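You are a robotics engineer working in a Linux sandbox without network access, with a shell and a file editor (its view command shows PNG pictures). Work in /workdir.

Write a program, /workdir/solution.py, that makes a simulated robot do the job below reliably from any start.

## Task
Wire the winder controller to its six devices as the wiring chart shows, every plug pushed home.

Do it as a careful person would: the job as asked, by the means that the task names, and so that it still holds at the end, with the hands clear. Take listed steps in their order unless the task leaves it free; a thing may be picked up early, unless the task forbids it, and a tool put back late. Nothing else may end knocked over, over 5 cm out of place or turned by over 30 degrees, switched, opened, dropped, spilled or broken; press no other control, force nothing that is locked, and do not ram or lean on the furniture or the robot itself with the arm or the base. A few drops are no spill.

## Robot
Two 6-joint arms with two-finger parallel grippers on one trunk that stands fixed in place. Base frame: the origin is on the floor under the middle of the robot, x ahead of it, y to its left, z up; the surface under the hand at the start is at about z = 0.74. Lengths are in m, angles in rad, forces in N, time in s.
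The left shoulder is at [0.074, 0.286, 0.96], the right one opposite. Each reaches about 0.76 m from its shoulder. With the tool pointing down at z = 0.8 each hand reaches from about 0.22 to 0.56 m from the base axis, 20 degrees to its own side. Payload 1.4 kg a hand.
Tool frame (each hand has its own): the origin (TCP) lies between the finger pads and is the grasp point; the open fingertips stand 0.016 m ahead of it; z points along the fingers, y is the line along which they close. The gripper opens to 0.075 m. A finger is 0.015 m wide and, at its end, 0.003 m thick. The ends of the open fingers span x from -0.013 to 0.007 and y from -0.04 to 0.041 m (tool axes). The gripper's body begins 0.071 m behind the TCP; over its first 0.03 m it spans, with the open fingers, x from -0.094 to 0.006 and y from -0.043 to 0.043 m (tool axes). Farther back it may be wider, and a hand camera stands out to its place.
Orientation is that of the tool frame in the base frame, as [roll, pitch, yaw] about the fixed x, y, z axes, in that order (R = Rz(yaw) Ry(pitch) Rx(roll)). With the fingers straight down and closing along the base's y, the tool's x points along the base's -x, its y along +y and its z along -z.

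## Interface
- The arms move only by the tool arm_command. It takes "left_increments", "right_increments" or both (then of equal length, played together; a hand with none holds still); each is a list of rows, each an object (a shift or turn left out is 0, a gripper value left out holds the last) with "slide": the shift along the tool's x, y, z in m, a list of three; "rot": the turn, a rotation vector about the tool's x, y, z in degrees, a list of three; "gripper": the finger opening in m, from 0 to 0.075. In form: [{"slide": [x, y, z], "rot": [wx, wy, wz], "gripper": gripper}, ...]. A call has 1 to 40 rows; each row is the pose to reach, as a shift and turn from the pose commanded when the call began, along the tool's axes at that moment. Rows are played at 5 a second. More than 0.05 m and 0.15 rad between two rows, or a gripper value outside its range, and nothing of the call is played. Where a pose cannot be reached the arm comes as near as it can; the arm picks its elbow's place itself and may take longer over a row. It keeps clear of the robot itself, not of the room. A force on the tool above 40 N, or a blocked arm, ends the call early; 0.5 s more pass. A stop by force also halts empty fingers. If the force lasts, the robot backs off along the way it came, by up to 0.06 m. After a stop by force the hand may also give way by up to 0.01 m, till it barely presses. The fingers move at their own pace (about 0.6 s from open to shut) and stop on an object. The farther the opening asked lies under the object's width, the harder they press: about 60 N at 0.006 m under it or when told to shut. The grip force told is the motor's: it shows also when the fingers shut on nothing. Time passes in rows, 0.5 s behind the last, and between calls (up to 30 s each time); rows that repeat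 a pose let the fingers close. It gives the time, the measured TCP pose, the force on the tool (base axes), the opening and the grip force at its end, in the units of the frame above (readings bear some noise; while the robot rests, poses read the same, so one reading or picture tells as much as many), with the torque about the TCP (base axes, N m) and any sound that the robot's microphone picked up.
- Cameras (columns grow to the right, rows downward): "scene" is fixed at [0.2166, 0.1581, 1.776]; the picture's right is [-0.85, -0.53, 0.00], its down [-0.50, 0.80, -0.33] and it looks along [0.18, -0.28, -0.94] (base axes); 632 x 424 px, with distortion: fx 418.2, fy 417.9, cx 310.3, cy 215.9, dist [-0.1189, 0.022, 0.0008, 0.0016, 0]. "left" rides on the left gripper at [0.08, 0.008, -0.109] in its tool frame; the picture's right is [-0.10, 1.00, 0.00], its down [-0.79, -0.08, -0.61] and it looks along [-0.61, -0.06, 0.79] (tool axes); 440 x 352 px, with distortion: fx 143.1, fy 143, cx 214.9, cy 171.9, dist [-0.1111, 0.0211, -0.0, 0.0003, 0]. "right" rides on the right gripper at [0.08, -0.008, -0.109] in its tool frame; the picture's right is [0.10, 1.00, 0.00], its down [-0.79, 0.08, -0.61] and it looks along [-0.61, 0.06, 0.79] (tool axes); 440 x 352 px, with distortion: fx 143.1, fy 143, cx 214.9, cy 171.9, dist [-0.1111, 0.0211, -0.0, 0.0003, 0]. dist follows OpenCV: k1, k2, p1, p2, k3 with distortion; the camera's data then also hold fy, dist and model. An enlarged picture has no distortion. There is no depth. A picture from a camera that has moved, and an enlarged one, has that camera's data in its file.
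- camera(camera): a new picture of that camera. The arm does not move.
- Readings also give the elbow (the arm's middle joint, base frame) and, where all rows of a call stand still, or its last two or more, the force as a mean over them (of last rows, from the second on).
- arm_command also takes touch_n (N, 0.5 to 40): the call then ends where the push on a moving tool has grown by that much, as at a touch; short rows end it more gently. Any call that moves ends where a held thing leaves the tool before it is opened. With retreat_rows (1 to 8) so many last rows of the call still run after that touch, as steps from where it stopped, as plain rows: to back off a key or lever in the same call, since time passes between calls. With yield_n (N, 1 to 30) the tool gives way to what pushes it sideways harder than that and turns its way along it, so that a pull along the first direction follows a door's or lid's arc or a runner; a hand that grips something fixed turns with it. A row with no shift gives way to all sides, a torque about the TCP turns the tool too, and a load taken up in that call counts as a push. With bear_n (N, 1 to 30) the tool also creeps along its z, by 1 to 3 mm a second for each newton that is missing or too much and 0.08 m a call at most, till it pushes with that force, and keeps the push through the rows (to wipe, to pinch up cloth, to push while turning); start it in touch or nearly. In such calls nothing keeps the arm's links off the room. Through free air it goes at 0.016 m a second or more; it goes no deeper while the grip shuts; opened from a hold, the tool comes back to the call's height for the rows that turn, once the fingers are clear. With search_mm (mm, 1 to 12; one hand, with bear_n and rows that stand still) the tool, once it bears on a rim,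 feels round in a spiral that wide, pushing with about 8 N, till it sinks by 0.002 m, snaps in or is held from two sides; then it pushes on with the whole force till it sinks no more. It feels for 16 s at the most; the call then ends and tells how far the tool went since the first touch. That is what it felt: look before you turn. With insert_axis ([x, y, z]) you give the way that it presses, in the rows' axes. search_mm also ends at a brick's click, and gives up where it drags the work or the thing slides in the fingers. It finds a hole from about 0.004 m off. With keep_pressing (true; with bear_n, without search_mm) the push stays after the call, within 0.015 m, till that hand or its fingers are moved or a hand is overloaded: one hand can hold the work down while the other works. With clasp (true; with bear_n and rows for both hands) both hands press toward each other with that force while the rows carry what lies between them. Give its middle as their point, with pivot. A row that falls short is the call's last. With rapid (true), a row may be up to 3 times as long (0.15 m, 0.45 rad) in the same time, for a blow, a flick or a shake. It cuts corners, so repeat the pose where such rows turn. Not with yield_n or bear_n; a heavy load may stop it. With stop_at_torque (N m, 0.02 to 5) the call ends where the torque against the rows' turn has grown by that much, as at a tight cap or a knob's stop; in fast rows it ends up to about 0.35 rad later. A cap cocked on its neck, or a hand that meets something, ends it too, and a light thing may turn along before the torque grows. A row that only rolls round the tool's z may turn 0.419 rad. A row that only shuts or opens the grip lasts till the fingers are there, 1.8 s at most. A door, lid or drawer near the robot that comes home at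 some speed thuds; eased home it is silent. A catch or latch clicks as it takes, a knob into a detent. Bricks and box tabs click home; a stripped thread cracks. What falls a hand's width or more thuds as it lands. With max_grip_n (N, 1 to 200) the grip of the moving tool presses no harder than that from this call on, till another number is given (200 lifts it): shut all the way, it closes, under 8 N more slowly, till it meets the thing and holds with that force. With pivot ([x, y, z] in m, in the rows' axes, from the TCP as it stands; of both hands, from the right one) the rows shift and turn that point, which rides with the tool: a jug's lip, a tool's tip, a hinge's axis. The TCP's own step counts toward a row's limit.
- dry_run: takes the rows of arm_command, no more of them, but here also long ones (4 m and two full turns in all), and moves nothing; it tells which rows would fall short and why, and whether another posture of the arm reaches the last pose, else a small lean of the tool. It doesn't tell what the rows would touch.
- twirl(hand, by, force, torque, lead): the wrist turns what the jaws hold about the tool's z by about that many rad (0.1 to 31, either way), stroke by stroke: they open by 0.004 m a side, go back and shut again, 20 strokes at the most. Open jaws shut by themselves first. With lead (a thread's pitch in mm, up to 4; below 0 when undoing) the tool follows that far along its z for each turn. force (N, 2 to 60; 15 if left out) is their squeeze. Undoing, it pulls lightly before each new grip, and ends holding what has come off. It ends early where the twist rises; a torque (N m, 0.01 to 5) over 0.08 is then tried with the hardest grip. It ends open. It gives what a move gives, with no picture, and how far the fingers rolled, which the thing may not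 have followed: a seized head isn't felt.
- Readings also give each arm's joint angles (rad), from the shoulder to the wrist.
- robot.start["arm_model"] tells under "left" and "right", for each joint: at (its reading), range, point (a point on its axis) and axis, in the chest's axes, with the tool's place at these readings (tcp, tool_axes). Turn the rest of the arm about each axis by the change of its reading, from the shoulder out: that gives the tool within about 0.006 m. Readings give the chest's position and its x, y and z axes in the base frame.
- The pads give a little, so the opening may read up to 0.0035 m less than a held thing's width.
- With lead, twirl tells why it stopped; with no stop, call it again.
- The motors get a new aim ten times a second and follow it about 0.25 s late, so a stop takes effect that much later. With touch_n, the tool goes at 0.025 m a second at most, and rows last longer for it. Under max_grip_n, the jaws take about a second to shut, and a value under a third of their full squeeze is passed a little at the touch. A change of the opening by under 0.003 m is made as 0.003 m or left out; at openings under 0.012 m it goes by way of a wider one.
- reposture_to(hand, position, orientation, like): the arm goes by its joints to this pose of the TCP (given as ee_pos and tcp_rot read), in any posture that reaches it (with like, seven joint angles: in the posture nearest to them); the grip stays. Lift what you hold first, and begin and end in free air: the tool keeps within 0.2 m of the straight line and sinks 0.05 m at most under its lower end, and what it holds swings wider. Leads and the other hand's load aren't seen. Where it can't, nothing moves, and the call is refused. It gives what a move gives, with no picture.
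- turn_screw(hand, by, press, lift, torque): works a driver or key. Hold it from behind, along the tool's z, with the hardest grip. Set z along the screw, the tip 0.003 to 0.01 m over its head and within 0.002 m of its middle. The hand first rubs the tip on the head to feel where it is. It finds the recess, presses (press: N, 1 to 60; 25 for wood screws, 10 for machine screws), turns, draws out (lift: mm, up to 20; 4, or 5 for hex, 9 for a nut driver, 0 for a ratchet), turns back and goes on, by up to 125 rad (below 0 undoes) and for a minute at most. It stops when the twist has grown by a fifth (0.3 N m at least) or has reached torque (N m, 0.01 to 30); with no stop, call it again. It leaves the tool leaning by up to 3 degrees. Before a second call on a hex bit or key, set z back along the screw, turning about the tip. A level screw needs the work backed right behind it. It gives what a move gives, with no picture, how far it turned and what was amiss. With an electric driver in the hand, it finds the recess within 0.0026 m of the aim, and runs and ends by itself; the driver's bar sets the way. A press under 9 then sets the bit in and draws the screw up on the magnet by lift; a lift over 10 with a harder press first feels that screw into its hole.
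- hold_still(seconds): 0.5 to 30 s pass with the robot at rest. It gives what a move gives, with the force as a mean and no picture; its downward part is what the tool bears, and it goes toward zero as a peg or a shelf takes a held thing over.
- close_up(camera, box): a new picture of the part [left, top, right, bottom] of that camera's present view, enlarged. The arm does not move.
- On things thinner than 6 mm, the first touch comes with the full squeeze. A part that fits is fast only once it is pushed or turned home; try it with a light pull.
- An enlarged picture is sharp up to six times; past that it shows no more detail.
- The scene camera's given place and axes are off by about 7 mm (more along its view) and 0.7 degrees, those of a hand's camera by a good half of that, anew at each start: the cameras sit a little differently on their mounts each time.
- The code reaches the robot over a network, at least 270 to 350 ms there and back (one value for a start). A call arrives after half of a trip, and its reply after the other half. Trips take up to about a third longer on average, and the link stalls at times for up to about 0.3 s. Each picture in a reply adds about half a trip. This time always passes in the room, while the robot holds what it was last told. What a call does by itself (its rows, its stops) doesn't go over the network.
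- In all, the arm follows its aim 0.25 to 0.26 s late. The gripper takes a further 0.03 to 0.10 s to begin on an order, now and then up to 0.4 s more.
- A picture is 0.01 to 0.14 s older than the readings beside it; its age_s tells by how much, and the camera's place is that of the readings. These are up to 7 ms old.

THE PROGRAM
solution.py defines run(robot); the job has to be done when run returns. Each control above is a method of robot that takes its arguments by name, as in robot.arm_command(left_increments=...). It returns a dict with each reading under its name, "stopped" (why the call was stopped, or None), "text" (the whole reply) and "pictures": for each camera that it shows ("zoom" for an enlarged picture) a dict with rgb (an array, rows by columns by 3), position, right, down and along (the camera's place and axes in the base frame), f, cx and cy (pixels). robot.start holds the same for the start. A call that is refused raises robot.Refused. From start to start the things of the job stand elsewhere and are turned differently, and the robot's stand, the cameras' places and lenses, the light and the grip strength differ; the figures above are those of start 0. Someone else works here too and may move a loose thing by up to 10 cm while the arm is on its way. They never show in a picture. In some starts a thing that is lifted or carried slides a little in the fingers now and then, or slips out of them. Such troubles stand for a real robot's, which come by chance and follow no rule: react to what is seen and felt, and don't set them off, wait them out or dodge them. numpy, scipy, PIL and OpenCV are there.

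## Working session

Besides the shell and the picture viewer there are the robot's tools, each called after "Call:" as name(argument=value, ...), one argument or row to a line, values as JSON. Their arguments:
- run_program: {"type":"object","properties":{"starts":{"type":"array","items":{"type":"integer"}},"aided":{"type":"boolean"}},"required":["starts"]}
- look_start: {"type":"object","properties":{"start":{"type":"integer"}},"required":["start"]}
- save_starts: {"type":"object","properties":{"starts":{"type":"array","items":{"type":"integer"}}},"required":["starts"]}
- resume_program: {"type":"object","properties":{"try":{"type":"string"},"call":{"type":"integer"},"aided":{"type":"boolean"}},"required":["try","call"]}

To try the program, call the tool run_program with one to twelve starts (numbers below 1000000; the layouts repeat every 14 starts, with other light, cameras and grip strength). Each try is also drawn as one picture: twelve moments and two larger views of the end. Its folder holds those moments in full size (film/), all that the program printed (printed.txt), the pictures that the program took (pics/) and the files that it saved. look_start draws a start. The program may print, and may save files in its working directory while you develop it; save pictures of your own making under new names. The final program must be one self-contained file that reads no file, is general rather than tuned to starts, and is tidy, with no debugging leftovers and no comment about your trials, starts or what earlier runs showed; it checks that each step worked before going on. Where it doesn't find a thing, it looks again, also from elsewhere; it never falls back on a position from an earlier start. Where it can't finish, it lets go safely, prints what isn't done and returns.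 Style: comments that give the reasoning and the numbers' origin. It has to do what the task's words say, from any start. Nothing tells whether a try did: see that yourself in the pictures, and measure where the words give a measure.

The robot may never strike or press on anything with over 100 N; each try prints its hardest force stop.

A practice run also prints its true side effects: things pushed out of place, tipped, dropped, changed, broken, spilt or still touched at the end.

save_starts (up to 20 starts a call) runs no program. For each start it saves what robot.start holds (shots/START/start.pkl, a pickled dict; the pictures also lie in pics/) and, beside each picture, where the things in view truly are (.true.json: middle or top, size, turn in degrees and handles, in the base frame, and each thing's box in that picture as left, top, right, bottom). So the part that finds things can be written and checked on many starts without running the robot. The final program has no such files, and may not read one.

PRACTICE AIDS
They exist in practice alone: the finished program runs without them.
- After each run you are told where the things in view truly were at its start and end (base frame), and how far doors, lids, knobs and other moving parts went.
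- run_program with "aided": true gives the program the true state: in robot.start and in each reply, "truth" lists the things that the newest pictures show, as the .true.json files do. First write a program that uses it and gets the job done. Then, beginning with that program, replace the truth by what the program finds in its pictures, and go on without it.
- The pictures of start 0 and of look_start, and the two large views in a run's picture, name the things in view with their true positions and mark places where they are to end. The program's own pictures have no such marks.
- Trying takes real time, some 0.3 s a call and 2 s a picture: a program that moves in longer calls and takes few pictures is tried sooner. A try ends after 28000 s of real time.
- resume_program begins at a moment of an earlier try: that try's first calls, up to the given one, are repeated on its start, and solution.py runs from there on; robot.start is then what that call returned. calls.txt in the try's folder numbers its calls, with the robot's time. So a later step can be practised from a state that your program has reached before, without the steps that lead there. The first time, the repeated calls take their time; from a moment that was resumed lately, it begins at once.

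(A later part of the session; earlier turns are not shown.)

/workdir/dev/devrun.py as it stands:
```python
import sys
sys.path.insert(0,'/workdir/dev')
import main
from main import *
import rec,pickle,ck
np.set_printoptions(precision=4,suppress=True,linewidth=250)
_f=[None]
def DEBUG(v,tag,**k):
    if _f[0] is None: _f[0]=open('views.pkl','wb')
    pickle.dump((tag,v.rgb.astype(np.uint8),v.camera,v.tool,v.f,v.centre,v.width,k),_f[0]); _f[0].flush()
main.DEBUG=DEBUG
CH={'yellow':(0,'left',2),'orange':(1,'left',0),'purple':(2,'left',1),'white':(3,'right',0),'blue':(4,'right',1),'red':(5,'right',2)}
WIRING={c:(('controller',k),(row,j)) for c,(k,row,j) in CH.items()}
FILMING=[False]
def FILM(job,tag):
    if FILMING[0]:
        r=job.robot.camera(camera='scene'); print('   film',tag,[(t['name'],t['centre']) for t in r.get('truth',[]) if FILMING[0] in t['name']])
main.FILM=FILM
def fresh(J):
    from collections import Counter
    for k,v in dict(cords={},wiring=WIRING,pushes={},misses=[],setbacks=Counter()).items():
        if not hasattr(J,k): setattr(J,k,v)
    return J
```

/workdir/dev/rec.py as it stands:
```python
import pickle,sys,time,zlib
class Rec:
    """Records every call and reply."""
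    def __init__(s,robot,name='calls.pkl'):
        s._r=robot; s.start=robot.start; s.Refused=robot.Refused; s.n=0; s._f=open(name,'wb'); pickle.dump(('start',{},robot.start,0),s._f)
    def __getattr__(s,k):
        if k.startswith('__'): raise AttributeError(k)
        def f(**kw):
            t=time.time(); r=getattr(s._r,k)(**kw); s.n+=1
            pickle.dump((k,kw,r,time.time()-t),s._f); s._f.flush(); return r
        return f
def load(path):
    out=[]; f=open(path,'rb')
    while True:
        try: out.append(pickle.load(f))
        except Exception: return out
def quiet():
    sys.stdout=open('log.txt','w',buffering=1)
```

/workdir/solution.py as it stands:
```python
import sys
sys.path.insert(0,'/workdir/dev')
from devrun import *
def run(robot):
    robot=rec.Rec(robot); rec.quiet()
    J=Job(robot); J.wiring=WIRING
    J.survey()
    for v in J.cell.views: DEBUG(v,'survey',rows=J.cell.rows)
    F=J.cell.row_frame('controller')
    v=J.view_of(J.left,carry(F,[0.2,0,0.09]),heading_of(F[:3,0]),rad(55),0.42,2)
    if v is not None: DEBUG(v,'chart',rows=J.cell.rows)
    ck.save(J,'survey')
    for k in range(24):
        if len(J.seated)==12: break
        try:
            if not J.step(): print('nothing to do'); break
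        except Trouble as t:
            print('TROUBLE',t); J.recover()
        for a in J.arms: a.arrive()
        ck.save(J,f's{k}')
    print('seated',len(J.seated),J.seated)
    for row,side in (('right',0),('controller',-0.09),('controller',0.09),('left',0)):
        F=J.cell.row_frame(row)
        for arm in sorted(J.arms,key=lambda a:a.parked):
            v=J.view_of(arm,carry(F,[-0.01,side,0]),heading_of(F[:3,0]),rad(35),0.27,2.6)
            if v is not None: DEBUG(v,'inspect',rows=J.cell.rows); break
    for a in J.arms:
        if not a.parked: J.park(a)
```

```bash
cd /workdir; cat src/40_plugs.py
```

```text
# ---- Plugs in pictures -------------------------------------------------------------------
# Hue and half its range, in degrees; the bench is green, at about 140.
HUES = {"red": (358, 13), "orange": (23, 11), "yellow": (49, 14), "blue": (213, 20), "purple": (272, 33)}
COLOURS = [*HUES, "white"]
# The plug's radius along its axis, the cord included, for telling what it hides.
PROFILE = np.array([(-0.05, CORD_RADIUS + 0.001), (TAIL, CONE_RADII[0]), (BARREL_REAR - 1e-5, CONE_RADII[1]),
                    (BARREL_REAR, BARREL_RADIUS), (BARREL_FRONT, BARREL_RADIUS), (BARREL_FRONT + 1e-5, NUT_RADIUS),
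                    (NUT_FRONT, NUT_RADIUS), (NUT_FRONT + 1e-5, PIN_RADIUS), (PIN_TIP, PIN_RADIUS)])


def colour_masks(rgb):
    """Which pixels have each lead's colour, and which the grey of metal or the bench's green."""
    hue, saturation, value = cv2.split(cv2.cvtColor(cv2.GaussianBlur(rgb, (0, 0), 0.8) / 255, cv2.COLOR_RGB2HSV))
    masks = {name: (np.abs((hue - middle + 180) % 360 - 180) < half) & (saturation > 0.3) & (value > 0.15)
             for name, (middle, half) in HUES.items()}
    masks["bench"] = (np.abs(hue - 140) < 30) & (saturation > 0.3)
    bench = np.median(value[masks["bench"]]) if masks["bench"].any() else 0.5
    masks["grey"] = (saturation < 0.3) & (value > 0.5 * bench)
    masks["white"] = (saturation < 0.22) & (value > 1.2 * bench)
    return masks


def hull_mask(view, solids, margin=0):
    """The pixels covered by convex solids, each given by its corners."""
    mask = np.zeros(view.rgb.shape[:2], np.uint8)
    for corners in solids:
        if (carry(inverse(view.camera), corners)[:, 2] > 0.02).all():
            cv2.fillConvexPoly(mask, cv2.convexHull(np.round(view.project(corners)).astype(np.int32)), 1)
    return cv2.dilate(mask, np.ones((2 * margin + 1,) * 2)) > 0


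def finger_mask(view, margin=2):
    sections = carry(view.tool, finger_sections(view.width))
    return hull_mask(view, np.concatenate([sections[:, 1:], sections[:, :-1]], 2).reshape(-1, 8, 3), margin)


def pick_pixels(view, mask, pixels, outside=False):
    rows, columns = (np.clip(np.round(pixels[..., k]).astype(int), 0, mask.shape[1 - k] - 1) for k in (1, 0))
    return np.where(view.inside(pixels), mask[rows, columns], outside)


def facing(plug, eye):
    """The plug's frame, rolled so that its z points toward the eye."""
    axis = plug[..., :3, 0]
    across = unit(np.cross(eye - plug[..., :3, 3], axis))
    return pose(np.stack([axis, across, np.cross(axis, across)], -1), plug[..., :3, 3])


def surface(along, radius, angles):
    """Points round the axis in a facing frame; angle 0 faces the eye."""
    along, radius, angles = np.broadcast_arrays(np.reshape(along, (-1, 1)), np.reshape(radius, (-1, 1)), angles)
    return np.stack([along, radius * np.sin(angles), radius * np.cos(angles)], -1).reshape(-1, 3)


PROBES = {"barrel": surface([-0.015, -0.01, -0.005, 0, 0.005], BARREL_RADIUS, np.radians([-50, 0, 50])),
          "cone": surface([-0.031, -0.026, -0.022], [CORD_RADIUS, 0.004, 0.005], [0.0]),
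          "nut": surface([0.0105, 0.014], NUT_RADIUS, np.radians([-45, 0, 45])),
          "pin": surface([0.02, 0.025], PIN_RADIUS, [0.0]),
          "beside": surface([-0.027, -0.014, -0.005, 0.004], [0.0095, 0.011, 0.011, 0.011], np.radians([-90, 90]))}


def plug_likeness(view, colour, plugs):
    """0 to 1 for each of the poses: a coloured barrel and cone, a grey nut and pin, and nothing like it beside."""
    frames = facing(plugs, view.eye)[..., None, :, :]
    pixels = {part: view.project(carry(frames, points)) for part, points in PROBES.items()}
    light = {part: sample(view.rgb[..., 1], pixels[part]) for part in pixels}
    score = 1.0
    for part, where in pixels.items():
        coloured = pick_pixels(view, view.masks[colour], where)
        if colour == "white" and part != "barrel":     # the nut is a duller white
            coloured &= light[part] > 0.83 * np.median(light["barrel"], -1, keepdims=True)
        good = {"barrel": coloured, "cone": coloured, "beside": ~coloured}.get(
            part, pick_pixels(view, view.masks["grey"], where) & ~coloured)
        shown = ~pick_pixels(view, view.masks["fingers"], where, outside=True)
        # A hidden probe counts as half a hit.
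        share = np.where(shown, good, 0.5).mean(-1)
        score = score * {"barrel": share ** 2, "cone": 0.5 + share / 2, "pin": 0.7 + 0.3 * share}.get(part, share)
    return score


def masks_of(view):
    if not hasattr(view, "masks"):
        view.masks = dict(colour_masks(view.rgb), fingers=finger_mask(view))
    return view.masks


def find_plugs(view, colour, hidden):
    """Plugs of a colour that lie on the bench, as (likeness, frame); hidden masks the pixels of other things."""
    mask = cv2.morphologyEx((masks_of(view)[colour] & ~hidden).astype(np.uint8), cv2.MORPH_CLOSE, np.ones((3, 3)))
    depth = cv2.distanceTransform(mask, cv2.DIST_L2, 5)
    rows, columns = np.nonzero((depth > 2.5) & (depth == cv2.dilate(depth, np.ones((5, 5)))))
    places = view.on_level(np.column_stack([columns, rows]), LYING_Z)
    radii = depth[rows, columns] * view.pixel_size(places)
    found, tried = [], []
    for k in np.argsort(-radii):
        # A barrel is 8 mm in radius, a cord 2; farther off than 0.55 m a plug is too small to judge.
        if (0.005 < radii[k] < 0.013 and norm(places[k] - view.eye) < 0.55
                and all(norm(places[k] - other) > 0.007 for other in tried)):
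            tried.append(places[k])
            axes = level(np.radians(np.arange(0, 360, 7.5)))[:, None]
            plugs = frame(places[k] + axes * np.linspace(-0.006, 0.016, 12)[:, None], axes).reshape(-1, 4, 4)
            scores = plug_likeness(view, colour, plugs)
            best = plugs[scores > 0.97 * scores.max()] if scores.max() > 0.3 else []
            if len(best):
                found.append((scores.max(), frame(best[:, :3, 3].mean(0), unit(best[:, :3, 0].mean(0)))))
    plugs = []
    for score, plug in sorted(found, key=lambda item: -item[0]):
        if all(norm(plug[:3, 3] - other[:3, 3]) > 0.016 for _, other in plugs):
            plugs.append((score, plug))
    return plugs


def alike(plug, other):
    """Whether two sightings are of a plug that hasn't moved, within what a view from above can tell."""
    distance, angle = gap(plug, other)
    return distance < 0.015 and angle < rad(20)


def plug_edges(plug, eye):
    """Points on the edges of a plug that the eye can see, and points just beyond them along those edges."""
    seen_from = facing(plug, eye)
    eye = carry(inverse(seen_from), eye)
    points, ahead = [], []
    for first, last, count in ((1, 2, 5), (3, 4, 12), (5, 6, 3), (7, 8, 4)):       # outlines of the four parts
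        along, radius = np.linspace(PROFILE[first], PROFILE[last], count + 2).T
        slope = (radius[-1] - radius[0]) / (along[-1] - along[0])
        angle = math.acos(np.clip((radius[0] + slope * (eye[0] - along[0])) / eye[2], -1, 1))
        points.append(surface(along[1:-1], radius[1:-1], [-angle, angle]))
        ahead.append(surface(along[2:], radius[2:], [-angle, angle]))
    for along, radius in ((BARREL_REAR, BARREL_RADIUS), (BARREL_FRONT, BARREL_RADIUS if eye[0] < 0 else NUT_RADIUS),
                          (NUT_FRONT, NUT_RADIUS), (PIN_TIP - 0.0007, PIN_RADIUS - 0.0002)):
        points.append(surface(along, radius, CIRCLE))
        ahead.append(surface(along, radius, CIRCLE + 0.02))
    points, ahead = np.concatenate(points), np.concatenate(ahead)
    sight = points + unit(eye - points) * np.arange(0.001, 0.04, 0.001)[:, None, None]
    seen = (norm(sight[..., 1:]) > np.interp(sight[..., 0], *PROFILE.T, right=0) - 0.0001).all(0)
    local = inverse(plug) @ seen_from
    return carry(local, points[seen]), carry(local, ahead[seen])


def fit_plug(view, plug, expected, spread):
    """Fits a plug's frame to the edges in a view; also gives the share of its edges that were found.

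    It is drawn toward the expected frame, by the spread of the shift (x, y, z) and the turn (y, z) in that frame.
    """
    image = cv2.GaussianBlur(view.rgb, (0, 0), 0.7)
    millimetre = 0.001 / view.pixel_size(plug[:3, 3])

    def moved(numbers):
        return expected @ pose(turn(np.r_[0, numbers[3:]]), numbers[:3])

    start = inverse(expected) @ plug
    numbers, share = np.r_[start[:3, 3], -math.asin(start[2, 0]), heading_of(start[:3, 0])], 0.0
    for reach in (2.5, 2.0, 1.5, 1.0, 0.8, 0.8):   # mm to each side of where an edge should be
        points, ahead = plug_edges(moved(numbers), view.eye)
        pixels = view.project(carry(moved(numbers), points))
        normals = unit(view.project(carry(moved(numbers), ahead)) - pixels) @ [[0, 1], [-1, 0]]
        shown = ~pick_pixels(view, masks_of(view)["fingers"], pixels, outside=True)
        if shown.sum() < 25:
            return plug, 0.0
        points, pixels, normals = points[shown], pixels[shown], normals[shown]
        steps = np.linspace(-1, 1, 41)[:, None] * max(reach * millimetre, 2.0)
        strength = norm(np.gradient(sample(image, pixels + steps[..., None] * normals), steps[:, 0], axis=0))
        # The strongest change of colour across the edge counts, a near one more than a far one.
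        peak = (strength * (1 - 0.5 * (steps / steps[-1]) ** 2)).argmax(0)
        height = np.take_along_axis(strength, peak[None], 0)[0]
        weight = (np.abs(steps - steps[peak, 0]) < 2) * np.maximum(strength - 0.7 * height, 0) + 1e-9
        offsets = (steps * weight).sum(0) / weight.sum(0) / millimetre
        trust = np.clip(height / 8, 0, 1) * (peak % 40 > 0)
        slopes = np.column_stack([dot(view.project(carry(moved(numbers + 1e-5 * change), points)) - pixels, normals)
                                  for change in np.eye(5)]) / 1e-5 / millimetre
        step = np.zeros(5)
        for _ in range(6):
            # Neighbouring points err together, so each counts as less sure (0.6 mm) than it is.
            weight = trust / (1 + ((offsets - slopes @ step) / (0.35 * reach)) ** 2) / 0.6 ** 2
            step = np.linalg.solve((slopes.T * weight) @ slopes + np.diag(spread ** -2.0),
                                   (slopes.T * weight) @ offsets - numbers / spread ** 2)
        numbers = numbers + step
        share = np.mean((np.abs(offsets - slopes @ step) < max(0.45, 0.7 / millimetre)) & (trust > 0.4))
    return moved(numbers), float(share)


def fit_lying(view, plug):
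    # It may rest on a cord or a base plate, and the arm's calibration is good to about 2 mm.
    lying = frame(np.r_[plug[:2, 3], LYING_Z], level(heading_of(plug[:3, 0])))
    return fit_plug(view, plug, lying, np.array([0.02, 0.02, 0.002, 0.04, 0.5]))


def plug_solids(plug, margin=0.0005):
    """Corners of convex solids that cover a plug: pin, nut and barrel, cone and the start of the cord."""
    parts = ((NUT_FRONT, PIN_TIP, PIN_RADIUS), (BARREL_REAR, NUT_FRONT, NUT_RADIUS), (-0.04, BARREL_REAR, CONE_RADII[1]))
    return [carry(plug, surface([rear, front], radius + margin, CIRCLE[::3])) for rear, front, radius in parts]


def fit_socket(view, row, socket, hidden):
    """A socket's frame shifted within its face onto the ring as seen, and the correlation (up to 1)."""
    step, half, play = 0.0002, 100, 30             # a patch 40 mm across that may be shifted by 6 mm
    z, y = np.mgrid[-half - play:half + play + 1, -half - play:half + play + 1] * step
    radius = np.hypot(y, z)
    # The light parts: round the hole and outside the controller's dark ring, or the device's white ring.
    light = ((radius > 0.0056) & (radius < 0.0096) | (radius > RING_RADIUS[row]) if row == "controller"
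             else (radius > 0.0094) & (radius < RING_RADIUS[row]))
    pattern = cv2.GaussianBlur(light.astype(np.float32), (0, 0), 2)
    y, z, radius = (grid[play:-play, play:-play] for grid in (y, z, radius))
    pixels = view.project(carry(socket, np.stack([0 * y, y, z], -1)))
    shown = (~pick_pixels(view, hidden, pixels, outside=True) & (radius < half * step)).astype(np.float32)
    if shown.mean() < 0.05:
        return socket, 0.0
    patch = np.log(sample(view.rgb @ np.float32([0.2, 0.2, 0.6]), pixels) + 25).astype(np.float32)
    scores = np.nan_to_num(cv2.matchTemplate(pattern, patch, cv2.TM_CCOEFF_NORMED, mask=shown), posinf=0)
    best = np.unravel_index(scores.argmax(), scores.shape)
    return socket @ pose(np.eye(3), [0, (play - best[1]) * step, (play - best[0]) * step]), float(scores.max())
```

```bash
cd /workdir; ls runs; grep -l "search_mm" runs/*/calls.txt; grep -l "bear_n" runs/*/calls.txt; grep -l "yield_n" runs/*/calls.txt; head -c 1500 runs/020_start0/calls.txt; ls runs/020_start0
```

```text
002_start0
003_start0
004_start0
004_start3
005_start0
006_start0
006_start8
007_start0
007_start3
007_start5
007_start9
008_start10
008_start2
009_start0
010_start0
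011_start0
012_start0
013_start0
014_start0
015_start0
015_start5
016_start0
017_start0
018_start0
019_start0
020_start0
020_start5
1 2.7 s arm_command
2 5.0 s arm_command
3 5.4 s close_up
4 6.0 s close_up
5 7.8 s arm_command
6 8.2 s close_up
7 8.8 s close_up
8 13.1 s arm_command
9 13.4 s close_up
10 13.9 s close_up
11 15.9 s arm_command
12 16.3 s close_up
13 21.6 s arm_command
14 22.0 s close_up
15 26.9 s arm_command
16 32.0 s arm_command
17 32.3 s close_up
18 32.9 s close_up
19 36.0 s arm_command
20 36.3 s close_up
21 36.9 s close_up
22 41.1 s arm_command
23 41.5 s close_up
24 42.0 s close_up
25 44.7 s arm_command
26 45.0 s close_up
27 49.6 s arm_command
28 50.0 s close_up
29 52.7 s arm_command
30 53.0 s close_up
31 55.5 s arm_command
32 55.8 s close_up
33 60.1 s arm_command
34 64.6 s arm_command
35 65.0 s close_up
36 67.3 s arm_command
37 69.5 s arm_command
38 78.7 s arm_command
39 81.0 s arm_command
40 81.3 s close_up
41 88.0 s arm_command
42 89.3 s arm_command
43 89.7 s close_up
44 98.0 s arm_command
45 101.2 s arm_command
46 104.1 s arm_command
47 107.9 s arm_command
48 108.2 s close_up
49 111.0 s arm_command
50 111.4 s close_up
51 115.1 s arm_command
52 115.5 s close_up
53 117.6 s arm_command
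54 119.9 s arm_command
55 125.0 s arm_command
56 125.4 s close_up
57 132.1 s arm_command
58 133.4 s arm_command
59 133.8 s close_up
60 142.0 s arm_command
61 143.3 s arm_command
62 143.6 s close_up
63 150.2 s arm_command
64 151.6 s arm_command
65 151.9 s close_up
66 161.0 s arm_command
67 164.8 s arm_command
68 168.1 s arm_command
69 174.0 s arm_command
70 177.1 s arm_command
71 177.5 s close_up
72 180.3 s armcalls.pkl
calls.txt
film
film.png
log.txt
pics
printed.txt
s0.ck
s1.ck
s10.ck
s11.ck
s12.ck
s13.ck
s14.ck
s15.ck
s16.ck
s17.ck
s18.ck
s19.ck
s2.ck
s20.ck
s21.ck
s22.ck
s23.ck
s3.ck
s4.ck
s5.ck
s6.ck
s7.ck
s8.ck
s9.ck
solution.py
survey.ck
views.pkl
```

```bash
cd /workdir; sed -n 1,140p runs/020_start0/log.txt
```

```text
survey: misfit 0.58 {'controller': [0.568, -0.103, -0.008, -0.003], 'right': [0.42, -0.442, -1.586, -0.005], 'left': [0.425, 0.238, 1.574, -0.002]}
checkpoint survey after call 28
    red (np.float64(1.5), 'right', ('right', 2), array([0.312, 0.105]))
    orange (np.float64(5.3), 'right', ('left', 0), array([0.32 , 0.206]))
    yellow (np.float64(9.6), 'left', ('left', 2), array([0.402, 0.047]))
    blue (np.float64(7.1), 'right', ('right', 1), array([ 0.523, -0.296]))
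    purple (np.float64(8.5), 'right', ('left', 1), array([0.47 , 0.002]))
    white (np.float64(2.0), 'right', ('right', 0), array([0.402, 0.193]))
Connection red right cost 1.5 [35.  0.  0.] False ('right', 2) [0.312 0.105] 87 spot [0.3038 0.0395 0.7483] t 26.9
  plug [310.1 110.8 748.6] moved [-2.   5.8  0.4]
  down [ 0.8 -0.2  0.5] short -2.0 width 14.9
  in hand [1.2 0.1 0.4] [ 0.  -0.9  0.3] 0.88 0.0149
  socket [ 0.  -1.   0.6] 0.98 depth -6.4
  press 8: lag 0.034 tip [ 3.3 -1.4 -1.6] rot [-0.6  0.7  0.8] F [-11.7   2.6   0. ] M [-0.02 -0.17 -0.06]  
  in hand [ 0.4 -0.1 -0.2] [ 0.   0.  -0.1] 0.91 0.0149
  socket [-0.   0.4 -0.6] 0.94 depth -8.5
  press 8: lag 0.032 tip [ 9.8 -0.1  1.5] rot [-0.2 -0.9  0.3] F [-8.9  0.1 -0.6] M [-0.03  0.01 -0.01]  
  press 21: lag 0.085 tip [18.7  0.2  2.4] rot [-0.3 -1.3 -0.6] F [-16.5  -4.5  -1.4] M [0.23 0.32 0.1 ] snap 
checkpoint s0 after call 46
    red (np.float64(-2.1), 'right', ('controller', 5), array([0.289, 0.019]))
    orange (np.float64(4.9), 'right', ('left', 0), array([0.322, 0.213]))
    yellow (np.float64(11.5), 'left', ('left', 2), array([0.402, 0.053]))
    blue (np.float64(4.5), 'right', ('right', 1), array([ 0.515, -0.285]))
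    purple (np.float64(9.2), 'right', ('left', 1), array([0.467, 0.008]))
    white (np.float64(1.0), 'right', ('right', 0), array([0.405, 0.2  ]))
Connection red right cost -2.1 [35.  0.  0.] False ('controller', 5) [0.289 0.019] 65 spot None t 111.0
  plug [286.4  16.4 748.7] moved [-2.2 -2.5 -0.3]
  down [-0.2 -2.   0. ] short -1.7 width 14.9
  in hand [0.4 0.1 0.6] [ 0.  -1.   0.3] 0.86 0.0149
  socket [-0.  -0.8  2. ] 0.98 depth -7.8
  press 8: lag 0.060 tip [ 3.6 -0.4  2.2] rot [-0.2  0.5  0.1] F [-11.    0.5   2.4] M [ 0.02 -0.13 -0.01]  
  in hand [ 0.1  0.  -0. ] [-0.  -0.   0.2] 0.83 0.0149
  socket [0.  0.4 0.4] 0.98 depth -11.6
  press 8: lag 0.059 tip [ 3.6 -1.   2. ] rot [-0.2  1.   0.2] F [-9.   0.3 -0.7] M [ 0.04 -0.07  0.01]  
  in hand [-0.5 -0.   0.2] [-0.  -0.1 -0.1] 0.80 0.0149
  socket [ 0.   0.4 -0.2] 0.98 depth -11.2
  press 8: lag 0.059 tip [ 0.1  0.2 -1. ] rot [-0.4  2.2  0.2] F [-13.1  -0.1   1.4] M [ 0.   -0.03 -0.01]  
  in hand [ 0.5  0.  -0.1] [-0.  -0.3  0.1] 0.85 0.0149
  socket [0.  0.8 0. ] 0.98 depth -7.3
  press 8: lag 0.059 tip [ 3.7 -2.5  2.5] rot [-0.4  0.9 -0.3] F [-12.7  -0.8   0.2] M [ 0.03  0.06 -0.05]  
  press 21: lag 0.149 tip [ 6.3 -1.8  1.2] rot [-0.3  2.1 -0. ] F [ 1.5  0.3 -3.4] M [-0.04  0.21  0.01]  stopped in row 12 (right hand): the arm was blocked; the com
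  press -4: lag 0.024 tip [ 3.3 -0.9  0.1] rot [-0.1  0.7 -0.1] F [-4.  -1.3  3.3] M [ 0.07 -0.15 -0.02]  
TROUBLE the red plug did not go home
checkpoint s1 after call 69
    red (np.float64(-2.1), 'right', ('controller', 5), array([0.295, 0.024]))
    orange (np.float64(4.9), 'right', ('left', 0), array([0.321, 0.214]))
    yellow (np.float64(11.7), 'left', ('left', 2), array([0.401, 0.054]))
    blue (np.float64(4.5), 'right', ('right', 1), array([ 0.516, -0.285]))
    purple (np.float64(9.1), 'right', ('left', 1), array([0.469, 0.009]))
    white (np.float64(1.1), 'right', ('right', 0), array([0.404, 0.201]))
Connection red right cost -0.1 [35.  0.  0.] False ('controller', 5) [0.295 0.024] 68 spot None t 180.3
  plug [292.8  21.4 748.5] moved [-2.3 -2.3  0.8]
  down [-0.7 -1.   0.5] short 0.7 width 14.9
  in hand [0.4 0.1 0.3] [ 0.  -0.9  0.2] 0.86 0.0149
  socket [ 0.  -0.6  2. ] 0.98 depth -7.3
  press 8: lag 0.060 tip [ 4.6 -0.7  1.9] rot [-0.3  1.3  0. ] F [-12.6  -0.2   2.2] M [ 0.02 -0.03 -0.03]  
  in hand [-0.6 -0.   0.2] [0.  0.1 0.1] 0.83 0.0149
  socket [0.  0.2 0.4] 0.98 depth -10.2
  press 8: lag 0.059 tip [ 3.3 -0.9  2. ] rot [-0.4  0.8 -0.2] F [-11.6  -1.1   1. ] M [ 0.01 -0.03 -0.02]  
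  in hand [ 0.2  0.1 -0. ] [ 0.  -0.2  0.3] 0.84 0.0149
  socket [ 0.   0.2 -0.2] 0.98 depth -10.8
  press 8: lag 0.059 tip [ 4.1 -0.6  2.2] rot [-0.7  1.2  0. ] F [-11.8   0.    1.2] M [-0.02 -0.06 -0.05]  
  press 21: lag 0.149 tip [ 6.6 -0.5  1.1] rot [-0.2  1.7 -0.1] F [ 0.7 -0.2 -4.3] M [-0.08  0.15  0.02]  stopped in row 12 (right hand): the arm was blocked; the com
  press -4: lag 0.024 tip [ 3.4 -0.  -0. ] rot [0.1 0.6 0.2] F [-4.  -0.3  3.4] M [ 0.08 -0.17  0.02]  
  in hand [-0.6 -0.3  1.6] [ 0.  -3.9 -0.7] 0.78 0.0149
  socket [ 0.  -0.2  0.8] 0.99 depth 2.3
  press 8: lag 0.059 tip [ 3.6 -2.   4.7] rot [-0.1  1.  -0.1] F [-12.    0.    0.7] M [-0.01 -0.02 -0.03]  
  press 21: lag 0.149 tip [ 9.4 -2.9  5.7] rot [ 0.3  0.9 -0.5] F [-22.7  -0.4  -1.9] M [ 0.18  0.01 -0.01]  
  press 26: lag 0.184 tip [ 6.  -1.2  2.4] rot [-0.   2.3  0.1] F [-1.3  0.8 -3.3] M [-0.09  0.18 -0.02]  stopped in row 12 (right hand): the arm was blocked; the com
  press -4: lag 0.024 tip [ 3.6 -0.2  1.4] rot [-0.   0.8  0.2] F [-3.5 -0.8  2.8] M [ 0.04 -0.18  0.01]  
TROUBLE the red plug did not go home
checkpoint s2 after call 95
    red (np.float64(-2.1), 'right', ('controller', 5), array([0.305, 0.024]))
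    orange (np.float64(4.9), 'right', ('left', 0), array([0.321, 0.214]))
    yellow (np.float64(12.0), 'right', ('controller', 0), array([ 0.446, -0.412]))
    blue (np.float64(4.6), 'right', ('right', 1), array([ 0.515, -0.285]))
    purple (np.float64(9.1), 'right', ('left', 1), array([0.469, 0.009]))
    white (np.float64(1.2), 'right', ('right', 0), array([0.404, 0.201]))
Connection white right cost 1.2 [35.  0.  0.] False ('right', 0) [0.404 0.201] 92 spot [ 0.3635 -0.001   0.7483] t 259.8
  plug [403.2 200.1 749.3] moved [-0.7 -0.5  0.8]
  down [ 2.  -2.3 -0. ] short -5.2 width 15.1
  in hand [ 1.3  0.1 -0.2] [0.  0.2 0.3] 0.97 0.0149
  socket [0.  0.  1.8] 0.94 depth -5.0
  press 8: lag 0.050 tip [ 4.6 -1.8  0.6] rot [-1.  -0.1  0.5] F [-10.4   2.8   0.8] M [-0.02 -0.16 -0.09]  
  in hand [ 0.1  0.  -0. ] [ 0.  -0.   0.1] 0.94 0.0149
  socket [ 0.   0.  -0.4] 0.93 depth -7.7
  press 8: lag 0.047 tip [8.  0.5 0.9] rot [-0.5 -0.7  0.4] F [-9.2  4.8  1.2] M [ 0.   -0.06  0.01]  
  press 21: lag 0.113 tip [21.6 -0.3  2. ] rot [ 0.3 -1.6 -0.8] F [-17.9  -5.4  -1.6] M [ 0.2   0.37 -0.01] snap 
checkpoint s3 after call 112
    red (np.float64(-3.5), 'right', ('controller', 5), array([0.305, 0.024]))
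    orange (np.float64(7.1), 'right', ('left', 0), array([0.322, 0.213]))
    yellow (np.float64(12.0), 'right', ('controller', 0), array([0.398, 0.054]))
    blue (np.float64(7.3), 'right', ('right', 1), array([0.543, 0.184]))
    purple (np.float64(11.7), 'right', ('left', 1), array([0.467, 0.009]))
    white (np.float64(1.6), 'right', ('controller', 3), array([0.44 , 0.036]))
Connection red right cost 0.5 [35.  0.  0.] False ('controller', 5) [0.305 0.024] 68 spot None t 311.5
  plug [302.6  21.2 749.2] moved [-2.6 -2.5  0.4]
  down [ 0.8 -0.2 -0. ] short -1.2 width 14.9
  in hand [-0.2  0.1  0.4] [ 0.  -0.5  0.2] 0.83 0.0149
  socket [ 0.  -0.4  2. ] 0.98 depth -8.9
  press 8: lag 0.059 tip [ 3.9 -0.8  2.2] rot [-0.3  1.  -0.1] F [-14.3   0.3   3.1] M [ 0.04 -0.12 -0.07]  
  in hand [ 0.1  0.  -0.1] [0.  0.1 0.1] 0.94 0.0149
  socket [0.  0.  0.6] 0.98 depth -11.5
  press 8: lag 0.059 tip [ 3.9 -0.7  1.7] rot [-0.4  1.2  0.1] F [-11.5   0.7   2.8] M [ 0.02 -0.08 -0.01]  
  in hand [-0.2  0.   0.1] [-0.   0.1  0. ] 0.89 0.0149
  socket [0.  0.  0.2] 0.98 depth -8.7
  press 8: lag 0.059 tip [ 3.9 -0.7  1.6] rot [-0.5  1.3  0.1] F [-12.2   0.9   0.6] M [-0.06 -0.02 -0.02]  
  press 21: lag 0.149 tip [ 6.1 -0.7  0.2] rot [-0.3  2.4  0.3] F [-0.3  1.1 -4.2] M [-0.05  0.11 -0.06]  stopped in row 12 (right hand): the arm was blocked; the com
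  press -4: lag 0.024 tip [ 3.2  0.1 -0.7] rot [-0.1  0.5  0.1] F [-3.6  0.4  3.3] M [ 0.05 -0.11 -0.03]  
  in hand [-0.2 -0.1  1.5] [ 0.  -4.1 -0.4] 0.77 0.0149
  socket [0.  0.  0.2] 0.99 depth 2.4
  press 8: lag 0.059 tip [ 4.  -1.8  4.5] rot [-0.3  0.7 -0.1] F [-11.9  -0.2   1.2] M [ 0.04 -0.07  0.  ]  
  press 21: lag 0.149 tip [ 4.9 -1.3  2.4] rot [-0.3  2.2 -0.2] F [ 0.8  1.2 -4.6] M [-0.15  0.22  0.04]  stopped in row 12 (right hand): the arm was blocked; the com
  press -4: lag 0.024 tip [ 3.  -0.3  1.1] rot [-0.   1.   0.3] F [-5.5 -0.2  3.3] M [ 0.04 -0.15 -0.04]  
TROUBLE the right hand was stopped on its way: stopped in row 20 (right hand): the force on the tool passed its limit at 40 N (the readings are from after the stop); the commanded pose is now the measured one
checkpoint s4 after call 138
    red (np.float64(-3.5), 'right', ('controller', 5), array([0.312, 0.025]))
    orange (np.float64(8.8), 'right', ('left', 0), array([0.321, 0.214]))
    yellow (np.float64(12.0), 'right', ('controller', 0), array([ 0.446, -0.412]))
    blue (np.float64(8.6), 'right', ('right', 1), array([0.543, 0.185]))
    purple (np.float64(12.1), 'right', ('left', 1), array([0.468, 0.008]))
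    white (np.float64(0.6), 'right', ('controller', 3), array([0.439, 0.036]))
Connection white right cost 0.6 [40. -8. 24.] False ('controller', 3) [0.439 0.036] 103 spot None t 388.5
  plug [438.6  34.5 749.9] moved [-0.7 -1.7  0.2]
  down [0.5 1.2 1.4] short 0.1 width 14.9
  in hand [-0.4 -0.1 -8.9] [-0.  18.9 -0.8] 0.90 0.0148
  socket [ 0.  -1.4  2.6] 0.71 depth -10.4
  press 8: lag 0.049 tip [ 4.6 -1.8 -1. ] rot [-0.8  0.9 -0.1] F [-13.7  -0.9   3.3] M [ 0.04 -0.18 -0.03]  
  in hand [ 1.4  0.2 -0.2] [-0.   0.9  0.4] 0.96 0.0148
  socket [ 0.  -5.8 -3.2] 0.39 depth -8.5
  press 8: lag 0.048 tip [ 6.2  0.3 -0.4] rot [-0.7  0.5  0. ] F [-15.3  -2.5   2.9] M [ 0.01 -0.21 -0.07]  
  press 21: lag 0.119 tip [ 9.4 -3.  -1.4] rot [-0.9  1.4 -0.3] F [-23.9  -2.4   3.1] M [ 0.13 -0.08  0.06]  
  press 26: lag 0.147 tip [10.1 -3.7 -2.1] rot [-0.9  1.8 -0.2] F [-25.5  -1.1   4.2] M [0.05 0.07 0.07]  
  press 31: lag 0.174 tip [ -1.5  -1.4 -16.7] rot [-1.3  5.4  1.2] F [-2.3  0.3 -0.7] M [0.05 0.06 0.01]  stopped in row 12 (right hand): the arm was blocked; the com
  press -4: lag 0.022 tip [ 4.  -1.8 -7. ] rot [-0.8  0.3  0.1] F [-3.2 -1.9  1.2] M [ 0.04 -0.01  0.05]  
  in hand [1.9 0.1 0.9] [ 0.1 -6.5 -0.6] 0.80 0.0148
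  socket [0.  0.2 1.4] 0.78 depth 2.9
  press 8: lag 0.052 tip [ 8.5 -1.9  5.5] rot [-0.3 -0.8 -0.4] F [-12.9  -0.4   1.3] M [ 0.05 -0.14 -0.02]  
  press 21: lag 0.129 tip [11.2 -4.9  6.6] rot [-0.7  0.1 -0.6] F [-20.5  -1.7   2.5] M [0.09 0.27 0.14]  
  press 26: lag 0.159 tip [12.4 -5.2  6.9] rot [-0.5  0.2 -0.3] F [-27.   -2.2   1. ] M [ 0.2  -0.01  0.08]  
```

```bash
cd /workdir; grep -l "search_mm" runs/*/solution.py; echo; grep -l "bear_n" runs/*/solution.py; echo; grep -l "yield_n" runs/*/solution.py; for r in 009 010 011 012 013; do echo == $r; grep -n "search_mm\|bear_n" runs/${r}_start0/solution.py; done
```

```text
runs/013_start0/solution.py

runs/013_start0/solution.py

== 009
== 010
== 011
== 012
== 013
9:    a.play([a.command]*3,bear_n=10,search_mm=6,insert_axis=ax); x.see('search'); print(a.reply['time']-t,a.reply['text'],a.reply.keys())
```

```bash
cd /workdir; grep -h "Connection\|Relaying\|press\|TROUBLE" runs/020_start5/log.txt | cut -c1-175 | sed -n 1,150p
```

```text
Connection red right cost 2.6 [29.  0.  0.] False ('right', 2) [0.256 0.133] 88 spot [0.2618 0.0646 0.7483] t 26.3
  press 8: lag 0.030 tip [7.5 1.9 1.2] rot [ 0.7 -0.2  0.2] F [-10.7   3.1  -0.9] M [-0.01 -0.12 -0.02]  
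  press 21: lag 0.079 tip [16.5  4.4  1.8] rot [ 0.7 -1.2 -0.3] F [-17.3  -2.   -1.8] M [0.27 0.43 0.11] snap 
Connection red right cost -3.5 [35.  0.  0.] False ('controller', 5) [ 0.283 -0.016] 7 spot None t 98.9
TROUBLE the fingers were held up
Connection white right cost 2.5 [35. -8.  0.] False ('right', 0) [0.414 0.222] 87 spot [0.3065 0.0441 0.7483] t 111.0
TROUBLE the fingers were held up
Connection white right cost 5.1 [29.  0. 12.] False ('right', 0) [ 0.388 -0.25 ] -91 spot [0.3065 0.0441 0.7483] t 121.6
  press 8: lag 0.043 tip [ 4.2 -4.3 -0.4] rot [-1.   0.4  0.9] F [-12.    3.6   0.8] M [ 0.   -0.17 -0.05]  
  press 8: lag 0.042 tip [ 3.6 -0.8 -1. ] rot [-0.4 -0.3  0.8] F [-12.3   2.2  -1.3] M [ 0.03 -0.12 -0.03]  
TROUBLE the white plug cannot be pushed home as it is held
Connection yellow left cost 5.6 [ 29.   0. -12.] False ('left', 2) [0.345 0.218] 89 spot [ 0.2597 -0.0953  0.7483] t 58.5
  press 8: lag 0.053 tip [10.5 -0.5 -0.3] rot [-0.1 -0.6 -0.4] F [-9.2 -3.5 -1.6] M [-0.01 -0.1   0.  ]  
  press 21: lag 0.111 tip [21.2 -0.6  0.6] rot [-0.2 -1.2  0.8] F [-19.1  -1.7  -0.2] M [0.08 0.29 0.03] snap 
Connection yellow left cost -4.1 [35.  0.  0.] False ('controller', 0) [ 0.281 -0.159] -118 spot None t 220.7
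  press 8: lag 0.048 tip [6.2 0.2 0.3] rot [ 0.1  0.4 -0.2] F [-13.1   0.5   0.8] M [-0.02 -0.08  0.04]  
  press 21: lag 0.141 tip [ 9.4  0.9 -0.9] rot [ 1.1  1.5 -0.2] F [-0.9  0.2 -2.2] M [ 0.1   0.14 -0.04]  stopped in row 12 (left hand): the arm was blocked; the comm
  press -4: lag 0.031 tip [ 5.5 -0.3 -1.5] rot [ 0.4 -0.   0.2] F [ 1.  -0.7  1.4] M [ 0.08 -0.2   0.04]  
  press 8: lag 0.048 tip [5.9 0.4 3.7] rot [0.5 0.1 0.4] F [-16.    2.6   1.2] M [-0.04 -0.19  0.12]  
  press 21: lag 0.141 tip [5.9 1.1 3.5] rot [ 1.3  1.3 -0.1] F [-2.1  1.4 -1.6] M [0.11 0.08 0.  ]  stopped in row 12 (left hand): the arm was blocked; the comm
  press -4: lag 0.031 tip [ 3.5 -0.4  2.5] rot [0.7 0.5 0.1] F [ 1.5 -1.8  2.5] M [ 0.14 -0.11  0.01]  
TROUBLE the yellow plug cannot be pushed home as it is held
Connection yellow left cost -2.0 [35.  0.  0.] False ('controller', 0) [ 0.286 -0.148] -101 spot None t 283.6
  press 8: lag 0.048 tip [4.6 0.2 0.7] rot [ 0.4  0.7 -0. ] F [-12.5   0.9  -0.6] M [-0.03 -0.08  0.07]  
  press 8: lag 0.048 tip [4.6 1.1 0.7] rot [0.5 0.7 0. ] F [-13.2   1.8   1.7] M [-0.04 -0.15  0.06]  
  press 21: lag 0.140 tip [ 8.4  2.1 -0.6] rot [0.8 1.8 0. ] F [-2.8  0.8 -2.5] M [0.11 0.18 0.  ]  stopped in row 12 (left hand): the arm was blocked; the comm
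  press -4: lag 0.031 tip [ 6.3  0.1 -1.3] rot [0.5 0.1 0.3] F [ 2.9 -1.   0.7] M [ 0.1  -0.12  0.04]  
  press 8: lag 0.048 tip [9.  0.9 2.8] rot [ 0.4 -0.6  0.5] F [-10.9   2.   -1.1] M [-0.02 -0.14  0.08]  
  press 21: lag 0.141 tip [9.2 1.8 0.8] rot [1.4 1.  0.1] F [-2.9  0.2 -2.4] M [ 0.16 -0.13  0.01]  stopped in row 12 (left hand): the arm was blocked; the comm
  press -4: lag 0.031 tip [7.  0.5 0.5] rot [ 0.2 -0.1  0.5] F [ 5.9 -3.8  2.5] M [ 0.13 -0.09  0.13]  
Connection orange left cost 4.7 [29.  0.  0.] False ('left', 0) [ 0.296 -0.226] -89 spot [ 0.4242 -0.1375  0.7483] t 346.1
  press 8: lag 0.042 tip [10.1 -0.6 -0.3] rot [ 0.1 -0.3 -0.6] F [-9.3 -2.5 -0.2] M [ 0.01 -0.01  0.05]  
  press 21: lag 0.085 tip [18.7 -1.5  0.4] rot [-0.2 -1.  -0.3] F [-19.2  -2.4  -0.5] M [0.08 0.35 0.27] snap 
Connection red right cost -1.8 [35.  0.  0.] False ('controller', 5) [0.245 0.032] 59 spot None t 179.7
TROUBLE the fingers were held up
Connection orange right cost -1.9 [35.  0.  0.] False ('controller', 1) [ 0.367 -0.082] 0 spot None t 405.2
TROUBLE the fingers were held up
Connection white right cost 6.8 [35.  0.  0.] False ('right', 0) [0.292 0.131] 107 spot [ 0.2607 -0.0153  0.7483] t 416.4
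  press 8: lag 0.040 tip [-0.1 -5.  -5.1] rot [-1.   1.8  0.8] F [-13.8   0.8  -0.5] M [ 0.03 -0.14 -0.06]  
  press 8: lag 0.042 tip [ 1.1 -2.  -2.7] rot [-0.7  0.6  1.1] F [-12.6   2.2  -1.3] M [ 0.1  -0.16 -0.06]  
  press 8: lag 0.040 tip [5.2 1.5 1.3] rot [ 0.2 -0.6  1.1] F [-10.4   1.   -0.7] M [ 0.   -0.05 -0.04]  
  press 21: lag 0.101 tip [18.6  2.9  2.7] rot [ 1.  -1.5  0. ] F [-20.3  -0.   -2.3] M [ 0.25  0.24 -0.06] snap 
Connection white right cost 9.8 [35.  0.  0.] False ('controller', 3) [0.29  0.014] 80 spot None t 475.9
  press 8: lag 0.050 tip [ 5.3 -1.   1. ] rot [-0.6  0.7  0. ] F [-8.2  0.6  1.9] M [-0.02  0.03  0.01]  
  press 21: lag 0.133 tip [13.5 -4.2  2.9] rot [-0.1  0.7 -0.9] F [-20.5  -3.   -0.9] M [0.28 0.1  0.06]  
  press 26: lag 0.166 tip [11.9 -1.2  0.1] rot [ 0.8  1.2 -0. ] F [-1.3  0.1 -2.9] M [-0.09  0.02  0.  ] snap stopped in row 12 (right hand): the arm was blocked; the com
Relaying orange left cost -1.7 [0. 0. 0.] False [ 0.245  -0.0505] False 0.126 landing [ 0.2897 -0.0957] [-0. -1.] t 392.6
Relaying orange left cost 0.4 [0. 0. 0.] False [0.286 0.013] False 0.14599999999999996 landing [ 0.275  -0.0755] [-0. -1.] t 536.7
Connection orange left cost 2.1 [35.  0.  0.] False ('controller', 1) [ 0.37  -0.049] 30 spot None t 557.3
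  press 8: lag 0.048 tip [5.3 0.3 0.5] rot [ 0.6  0.3 -0.2] F [-12.3   2.   -0.9] M [-0.04 -0.09  0.05]  
  press 21: lag 0.137 tip [11.5  1.3  0. ] rot [0.4 1.1 0.1] F [-1.9  1.6 -2.6] M [ 0.15  0.2  -0.05] snap stopped in row 14 (left hand): the arm was blocked; the comm
Connection purple right cost 10.8 [35. -8.  0.] False ('left', 1) [ 0.499 -0.349] -84 spot [ 0.4389 -0.1577  0.7483] t 516.8
  press 8: lag 0.069 tip [10.8  1.6  1.6] rot [ 0.3 -0.9  0.3] F [-12.6   4.3  -1.2] M [0.05 0.05 0.02]  
  press 21: lag 0.164 tip [17.6  1.6  0.4] rot [ 0.1 -0.4  0.2] F [-6.6  1.8 -4. ] M [ 0.02  0.09 -0.02] snap stopped in row 12 (right hand): the arm was blocked; the com
Connection purple right cost -3.2 [35.  8.  0.] False ('controller', 2) [ 0.444 -0.155] -39 spot None t 632.9
  press 8: lag 0.047 tip [ 5.  -1.3  2. ] rot [-1.   0.4  0. ] F [-12.2  -2.2  -0.6] M [-0.06  0.11 -0.05]  
  press 21: lag 0.128 tip [15.1 -5.4  3.8] rot [ 0.1  0.4 -1.2] F [-20.4  -3.   -2.2] M [0.33 0.14 0.07]  
  press 26: lag 0.160 tip [18.5 -6.4  4.1] rot [-0.   0.1 -1.5] F [-27.6  -6.6  -3. ] M [0.35 0.   0.21] snap 
Connection blue right cost 10.0 [ 40. -22.   0.] False ('right', 1) [0.518 0.204] 82 spot [ 0.2757 -0.0155  0.7483] t 667.3
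TROUBLE the fingers were held up
Connection red right cost 21.9 [35.  8.  0.] False ('controller', 5) [0.239 0.033] 51 spot None t 683.9
TROUBLE the fingers were held up
Connection blue right cost 34.4 [ 40. -22.   0.] False ('right', 1) [0.517 0.204] 82 spot [ 0.2757 -0.0155  0.7483] t 696.0
TROUBLE the fingers were held up
Relaying blue right cost 0.3 [10.  0.  0.] False [ 0.4501 -0.2088] False 0.406 landing [0.3386 0.2037] [0. 1.] t 706.0
TROUBLE the fingers shut on the wrong thing
Relaying blue right cost 2.4 [0. 0. 0.] False [ 0.4484 -0.1842] False 0.4000000000000001 landing [0.2928 0.1442] [0. 1.] t 724.0
Relaying blue left cost 3.5 [0. 0. 0.] False [ 0.3057 -0.0955] False 0.246 landing [ 0.3618 -0.3167] [ 0.5   -0.866] t 594.3
Connection blue right cost 21.3 [35.  0.  0.] False ('right', 1) [0.282 0.088] 79 spot [ 0.2757 -0.0155  0.7483] t 757.6
  press 8: lag 0.034 tip [7.4 2.1 1.4] rot [ 0.5  0.1 -0. ] F [-8.9  3.5 -1. ] M [-0.01  0.04 -0.04]  
  press 21: lag 0.085 tip [17.1  2.7  2.1] rot [ 0.6 -1.  -0.5] F [-17.5  -3.6  -2. ] M [0.29 0.28 0.07] snap 
```

```bash
cd /workdir; cat runs/013_start0/solution.py; cat runs/013_start0/printed.txt | cut -c1-900 | head -40; cat dev/exp_head.py
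```

```text
import sys
sys.path.insert(0,'/workdir/dev')
from exp_head import *
def run(robot):
    x=X(robot,'/workdir/runs/010_start0/near.ck'); a=x.a
    a.follow([x.at(0.04)],step=0.01); a.follow([x.at(0.016)],step=0.005); x.see('16')
    a.follow([x.at(0.009)],step=0.004); x.see('9')
    ax=(a.tool[:3,:3].T@x.S[:3,0]).tolist(); t=a.reply['time']
    a.play([a.command]*3,bear_n=10,search_mm=6,insert_axis=ax); x.see('search'); print(a.reply['time']-t,a.reply['text'],a.reply.keys())
    a.play([a.command]*3); x.see('hold')
    a.grip(0.035); x.see('open')
import sys
sys.path.insert(0,'/workdir/dev')
from main import *
import rec,pickle,ck
np.set_printoptions(precision=1,suppress=True,linewidth=250)
KP=np.array([80,80,80,10,10,10.])
class X:
    def __init__(s,robot,path,side='right'):
        s.robot=rec.Rec(robot); rec.quiet(); s.V=[]
        s.B=ck.load(path,s.robot); s.a=getattr(s.B,side); s.__dict__.update(s.B.x)
    def keep(s,v,tag,**k): s.V.append((tag,v.rgb.astype(np.uint8),v.camera,v.tool,v.f,v.centre,v.width,k)); pickle.dump(s.V,open('views.pkl','wb'))
    def at(s,back): return seat(s.S)@back_by(back)@rolled(s.roll)@inverse(s.held)
    def see(s,tag):
        a,S=s.a,s.S
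        v=a.look(S[:3,3],4); exp=v.tool@s.held; p,sh=fit_plug(v,exp,exp,np.array([0.003,0.0007,0.002,0.1,0.03]))
        S2,sc=fit_socket(v,s.name[0],S,finger_mask(v)|hull_mask(v,plug_solids(p),1)); s.keep(v,tag,plug=p,socket=S2)
        r=a.reply; extra=[l for l in r['text'].split('\n') if not l.startswith(('left','right','chest','time'))]
        print(tag,'F',np.array(r.get(a.side+'_mean force',a.force))@S[:3,:3],'| tip',carry(inverse(S)@exp,[PIN_TIP,0,0])*1000,np.degrees(turn_vector((inverse(S)@exp)[:3,:3])),'| moved',(inverse(exp)@p)[:3,3]*1000,np.degrees(turn_vector((inverse(exp)@p)[:3,:3])),'%.2f'%sh,'socket',(inverse(S)@S2)[:3,3]*1000,'%.2f'%sc,'w',a.width,r['stopped'],extra)
    def wound(s,tool,force):
        a=s.a; q=a.solve(tool); pt=carry(inverse(tool),s.S[:3,3])
        t=carry(a.chain.forward(q+1e-5*np.eye(7,6)),pt)
        return q+((t[:6]-t[6])/1e-5)@s.S[:3,0]*force/KP
```

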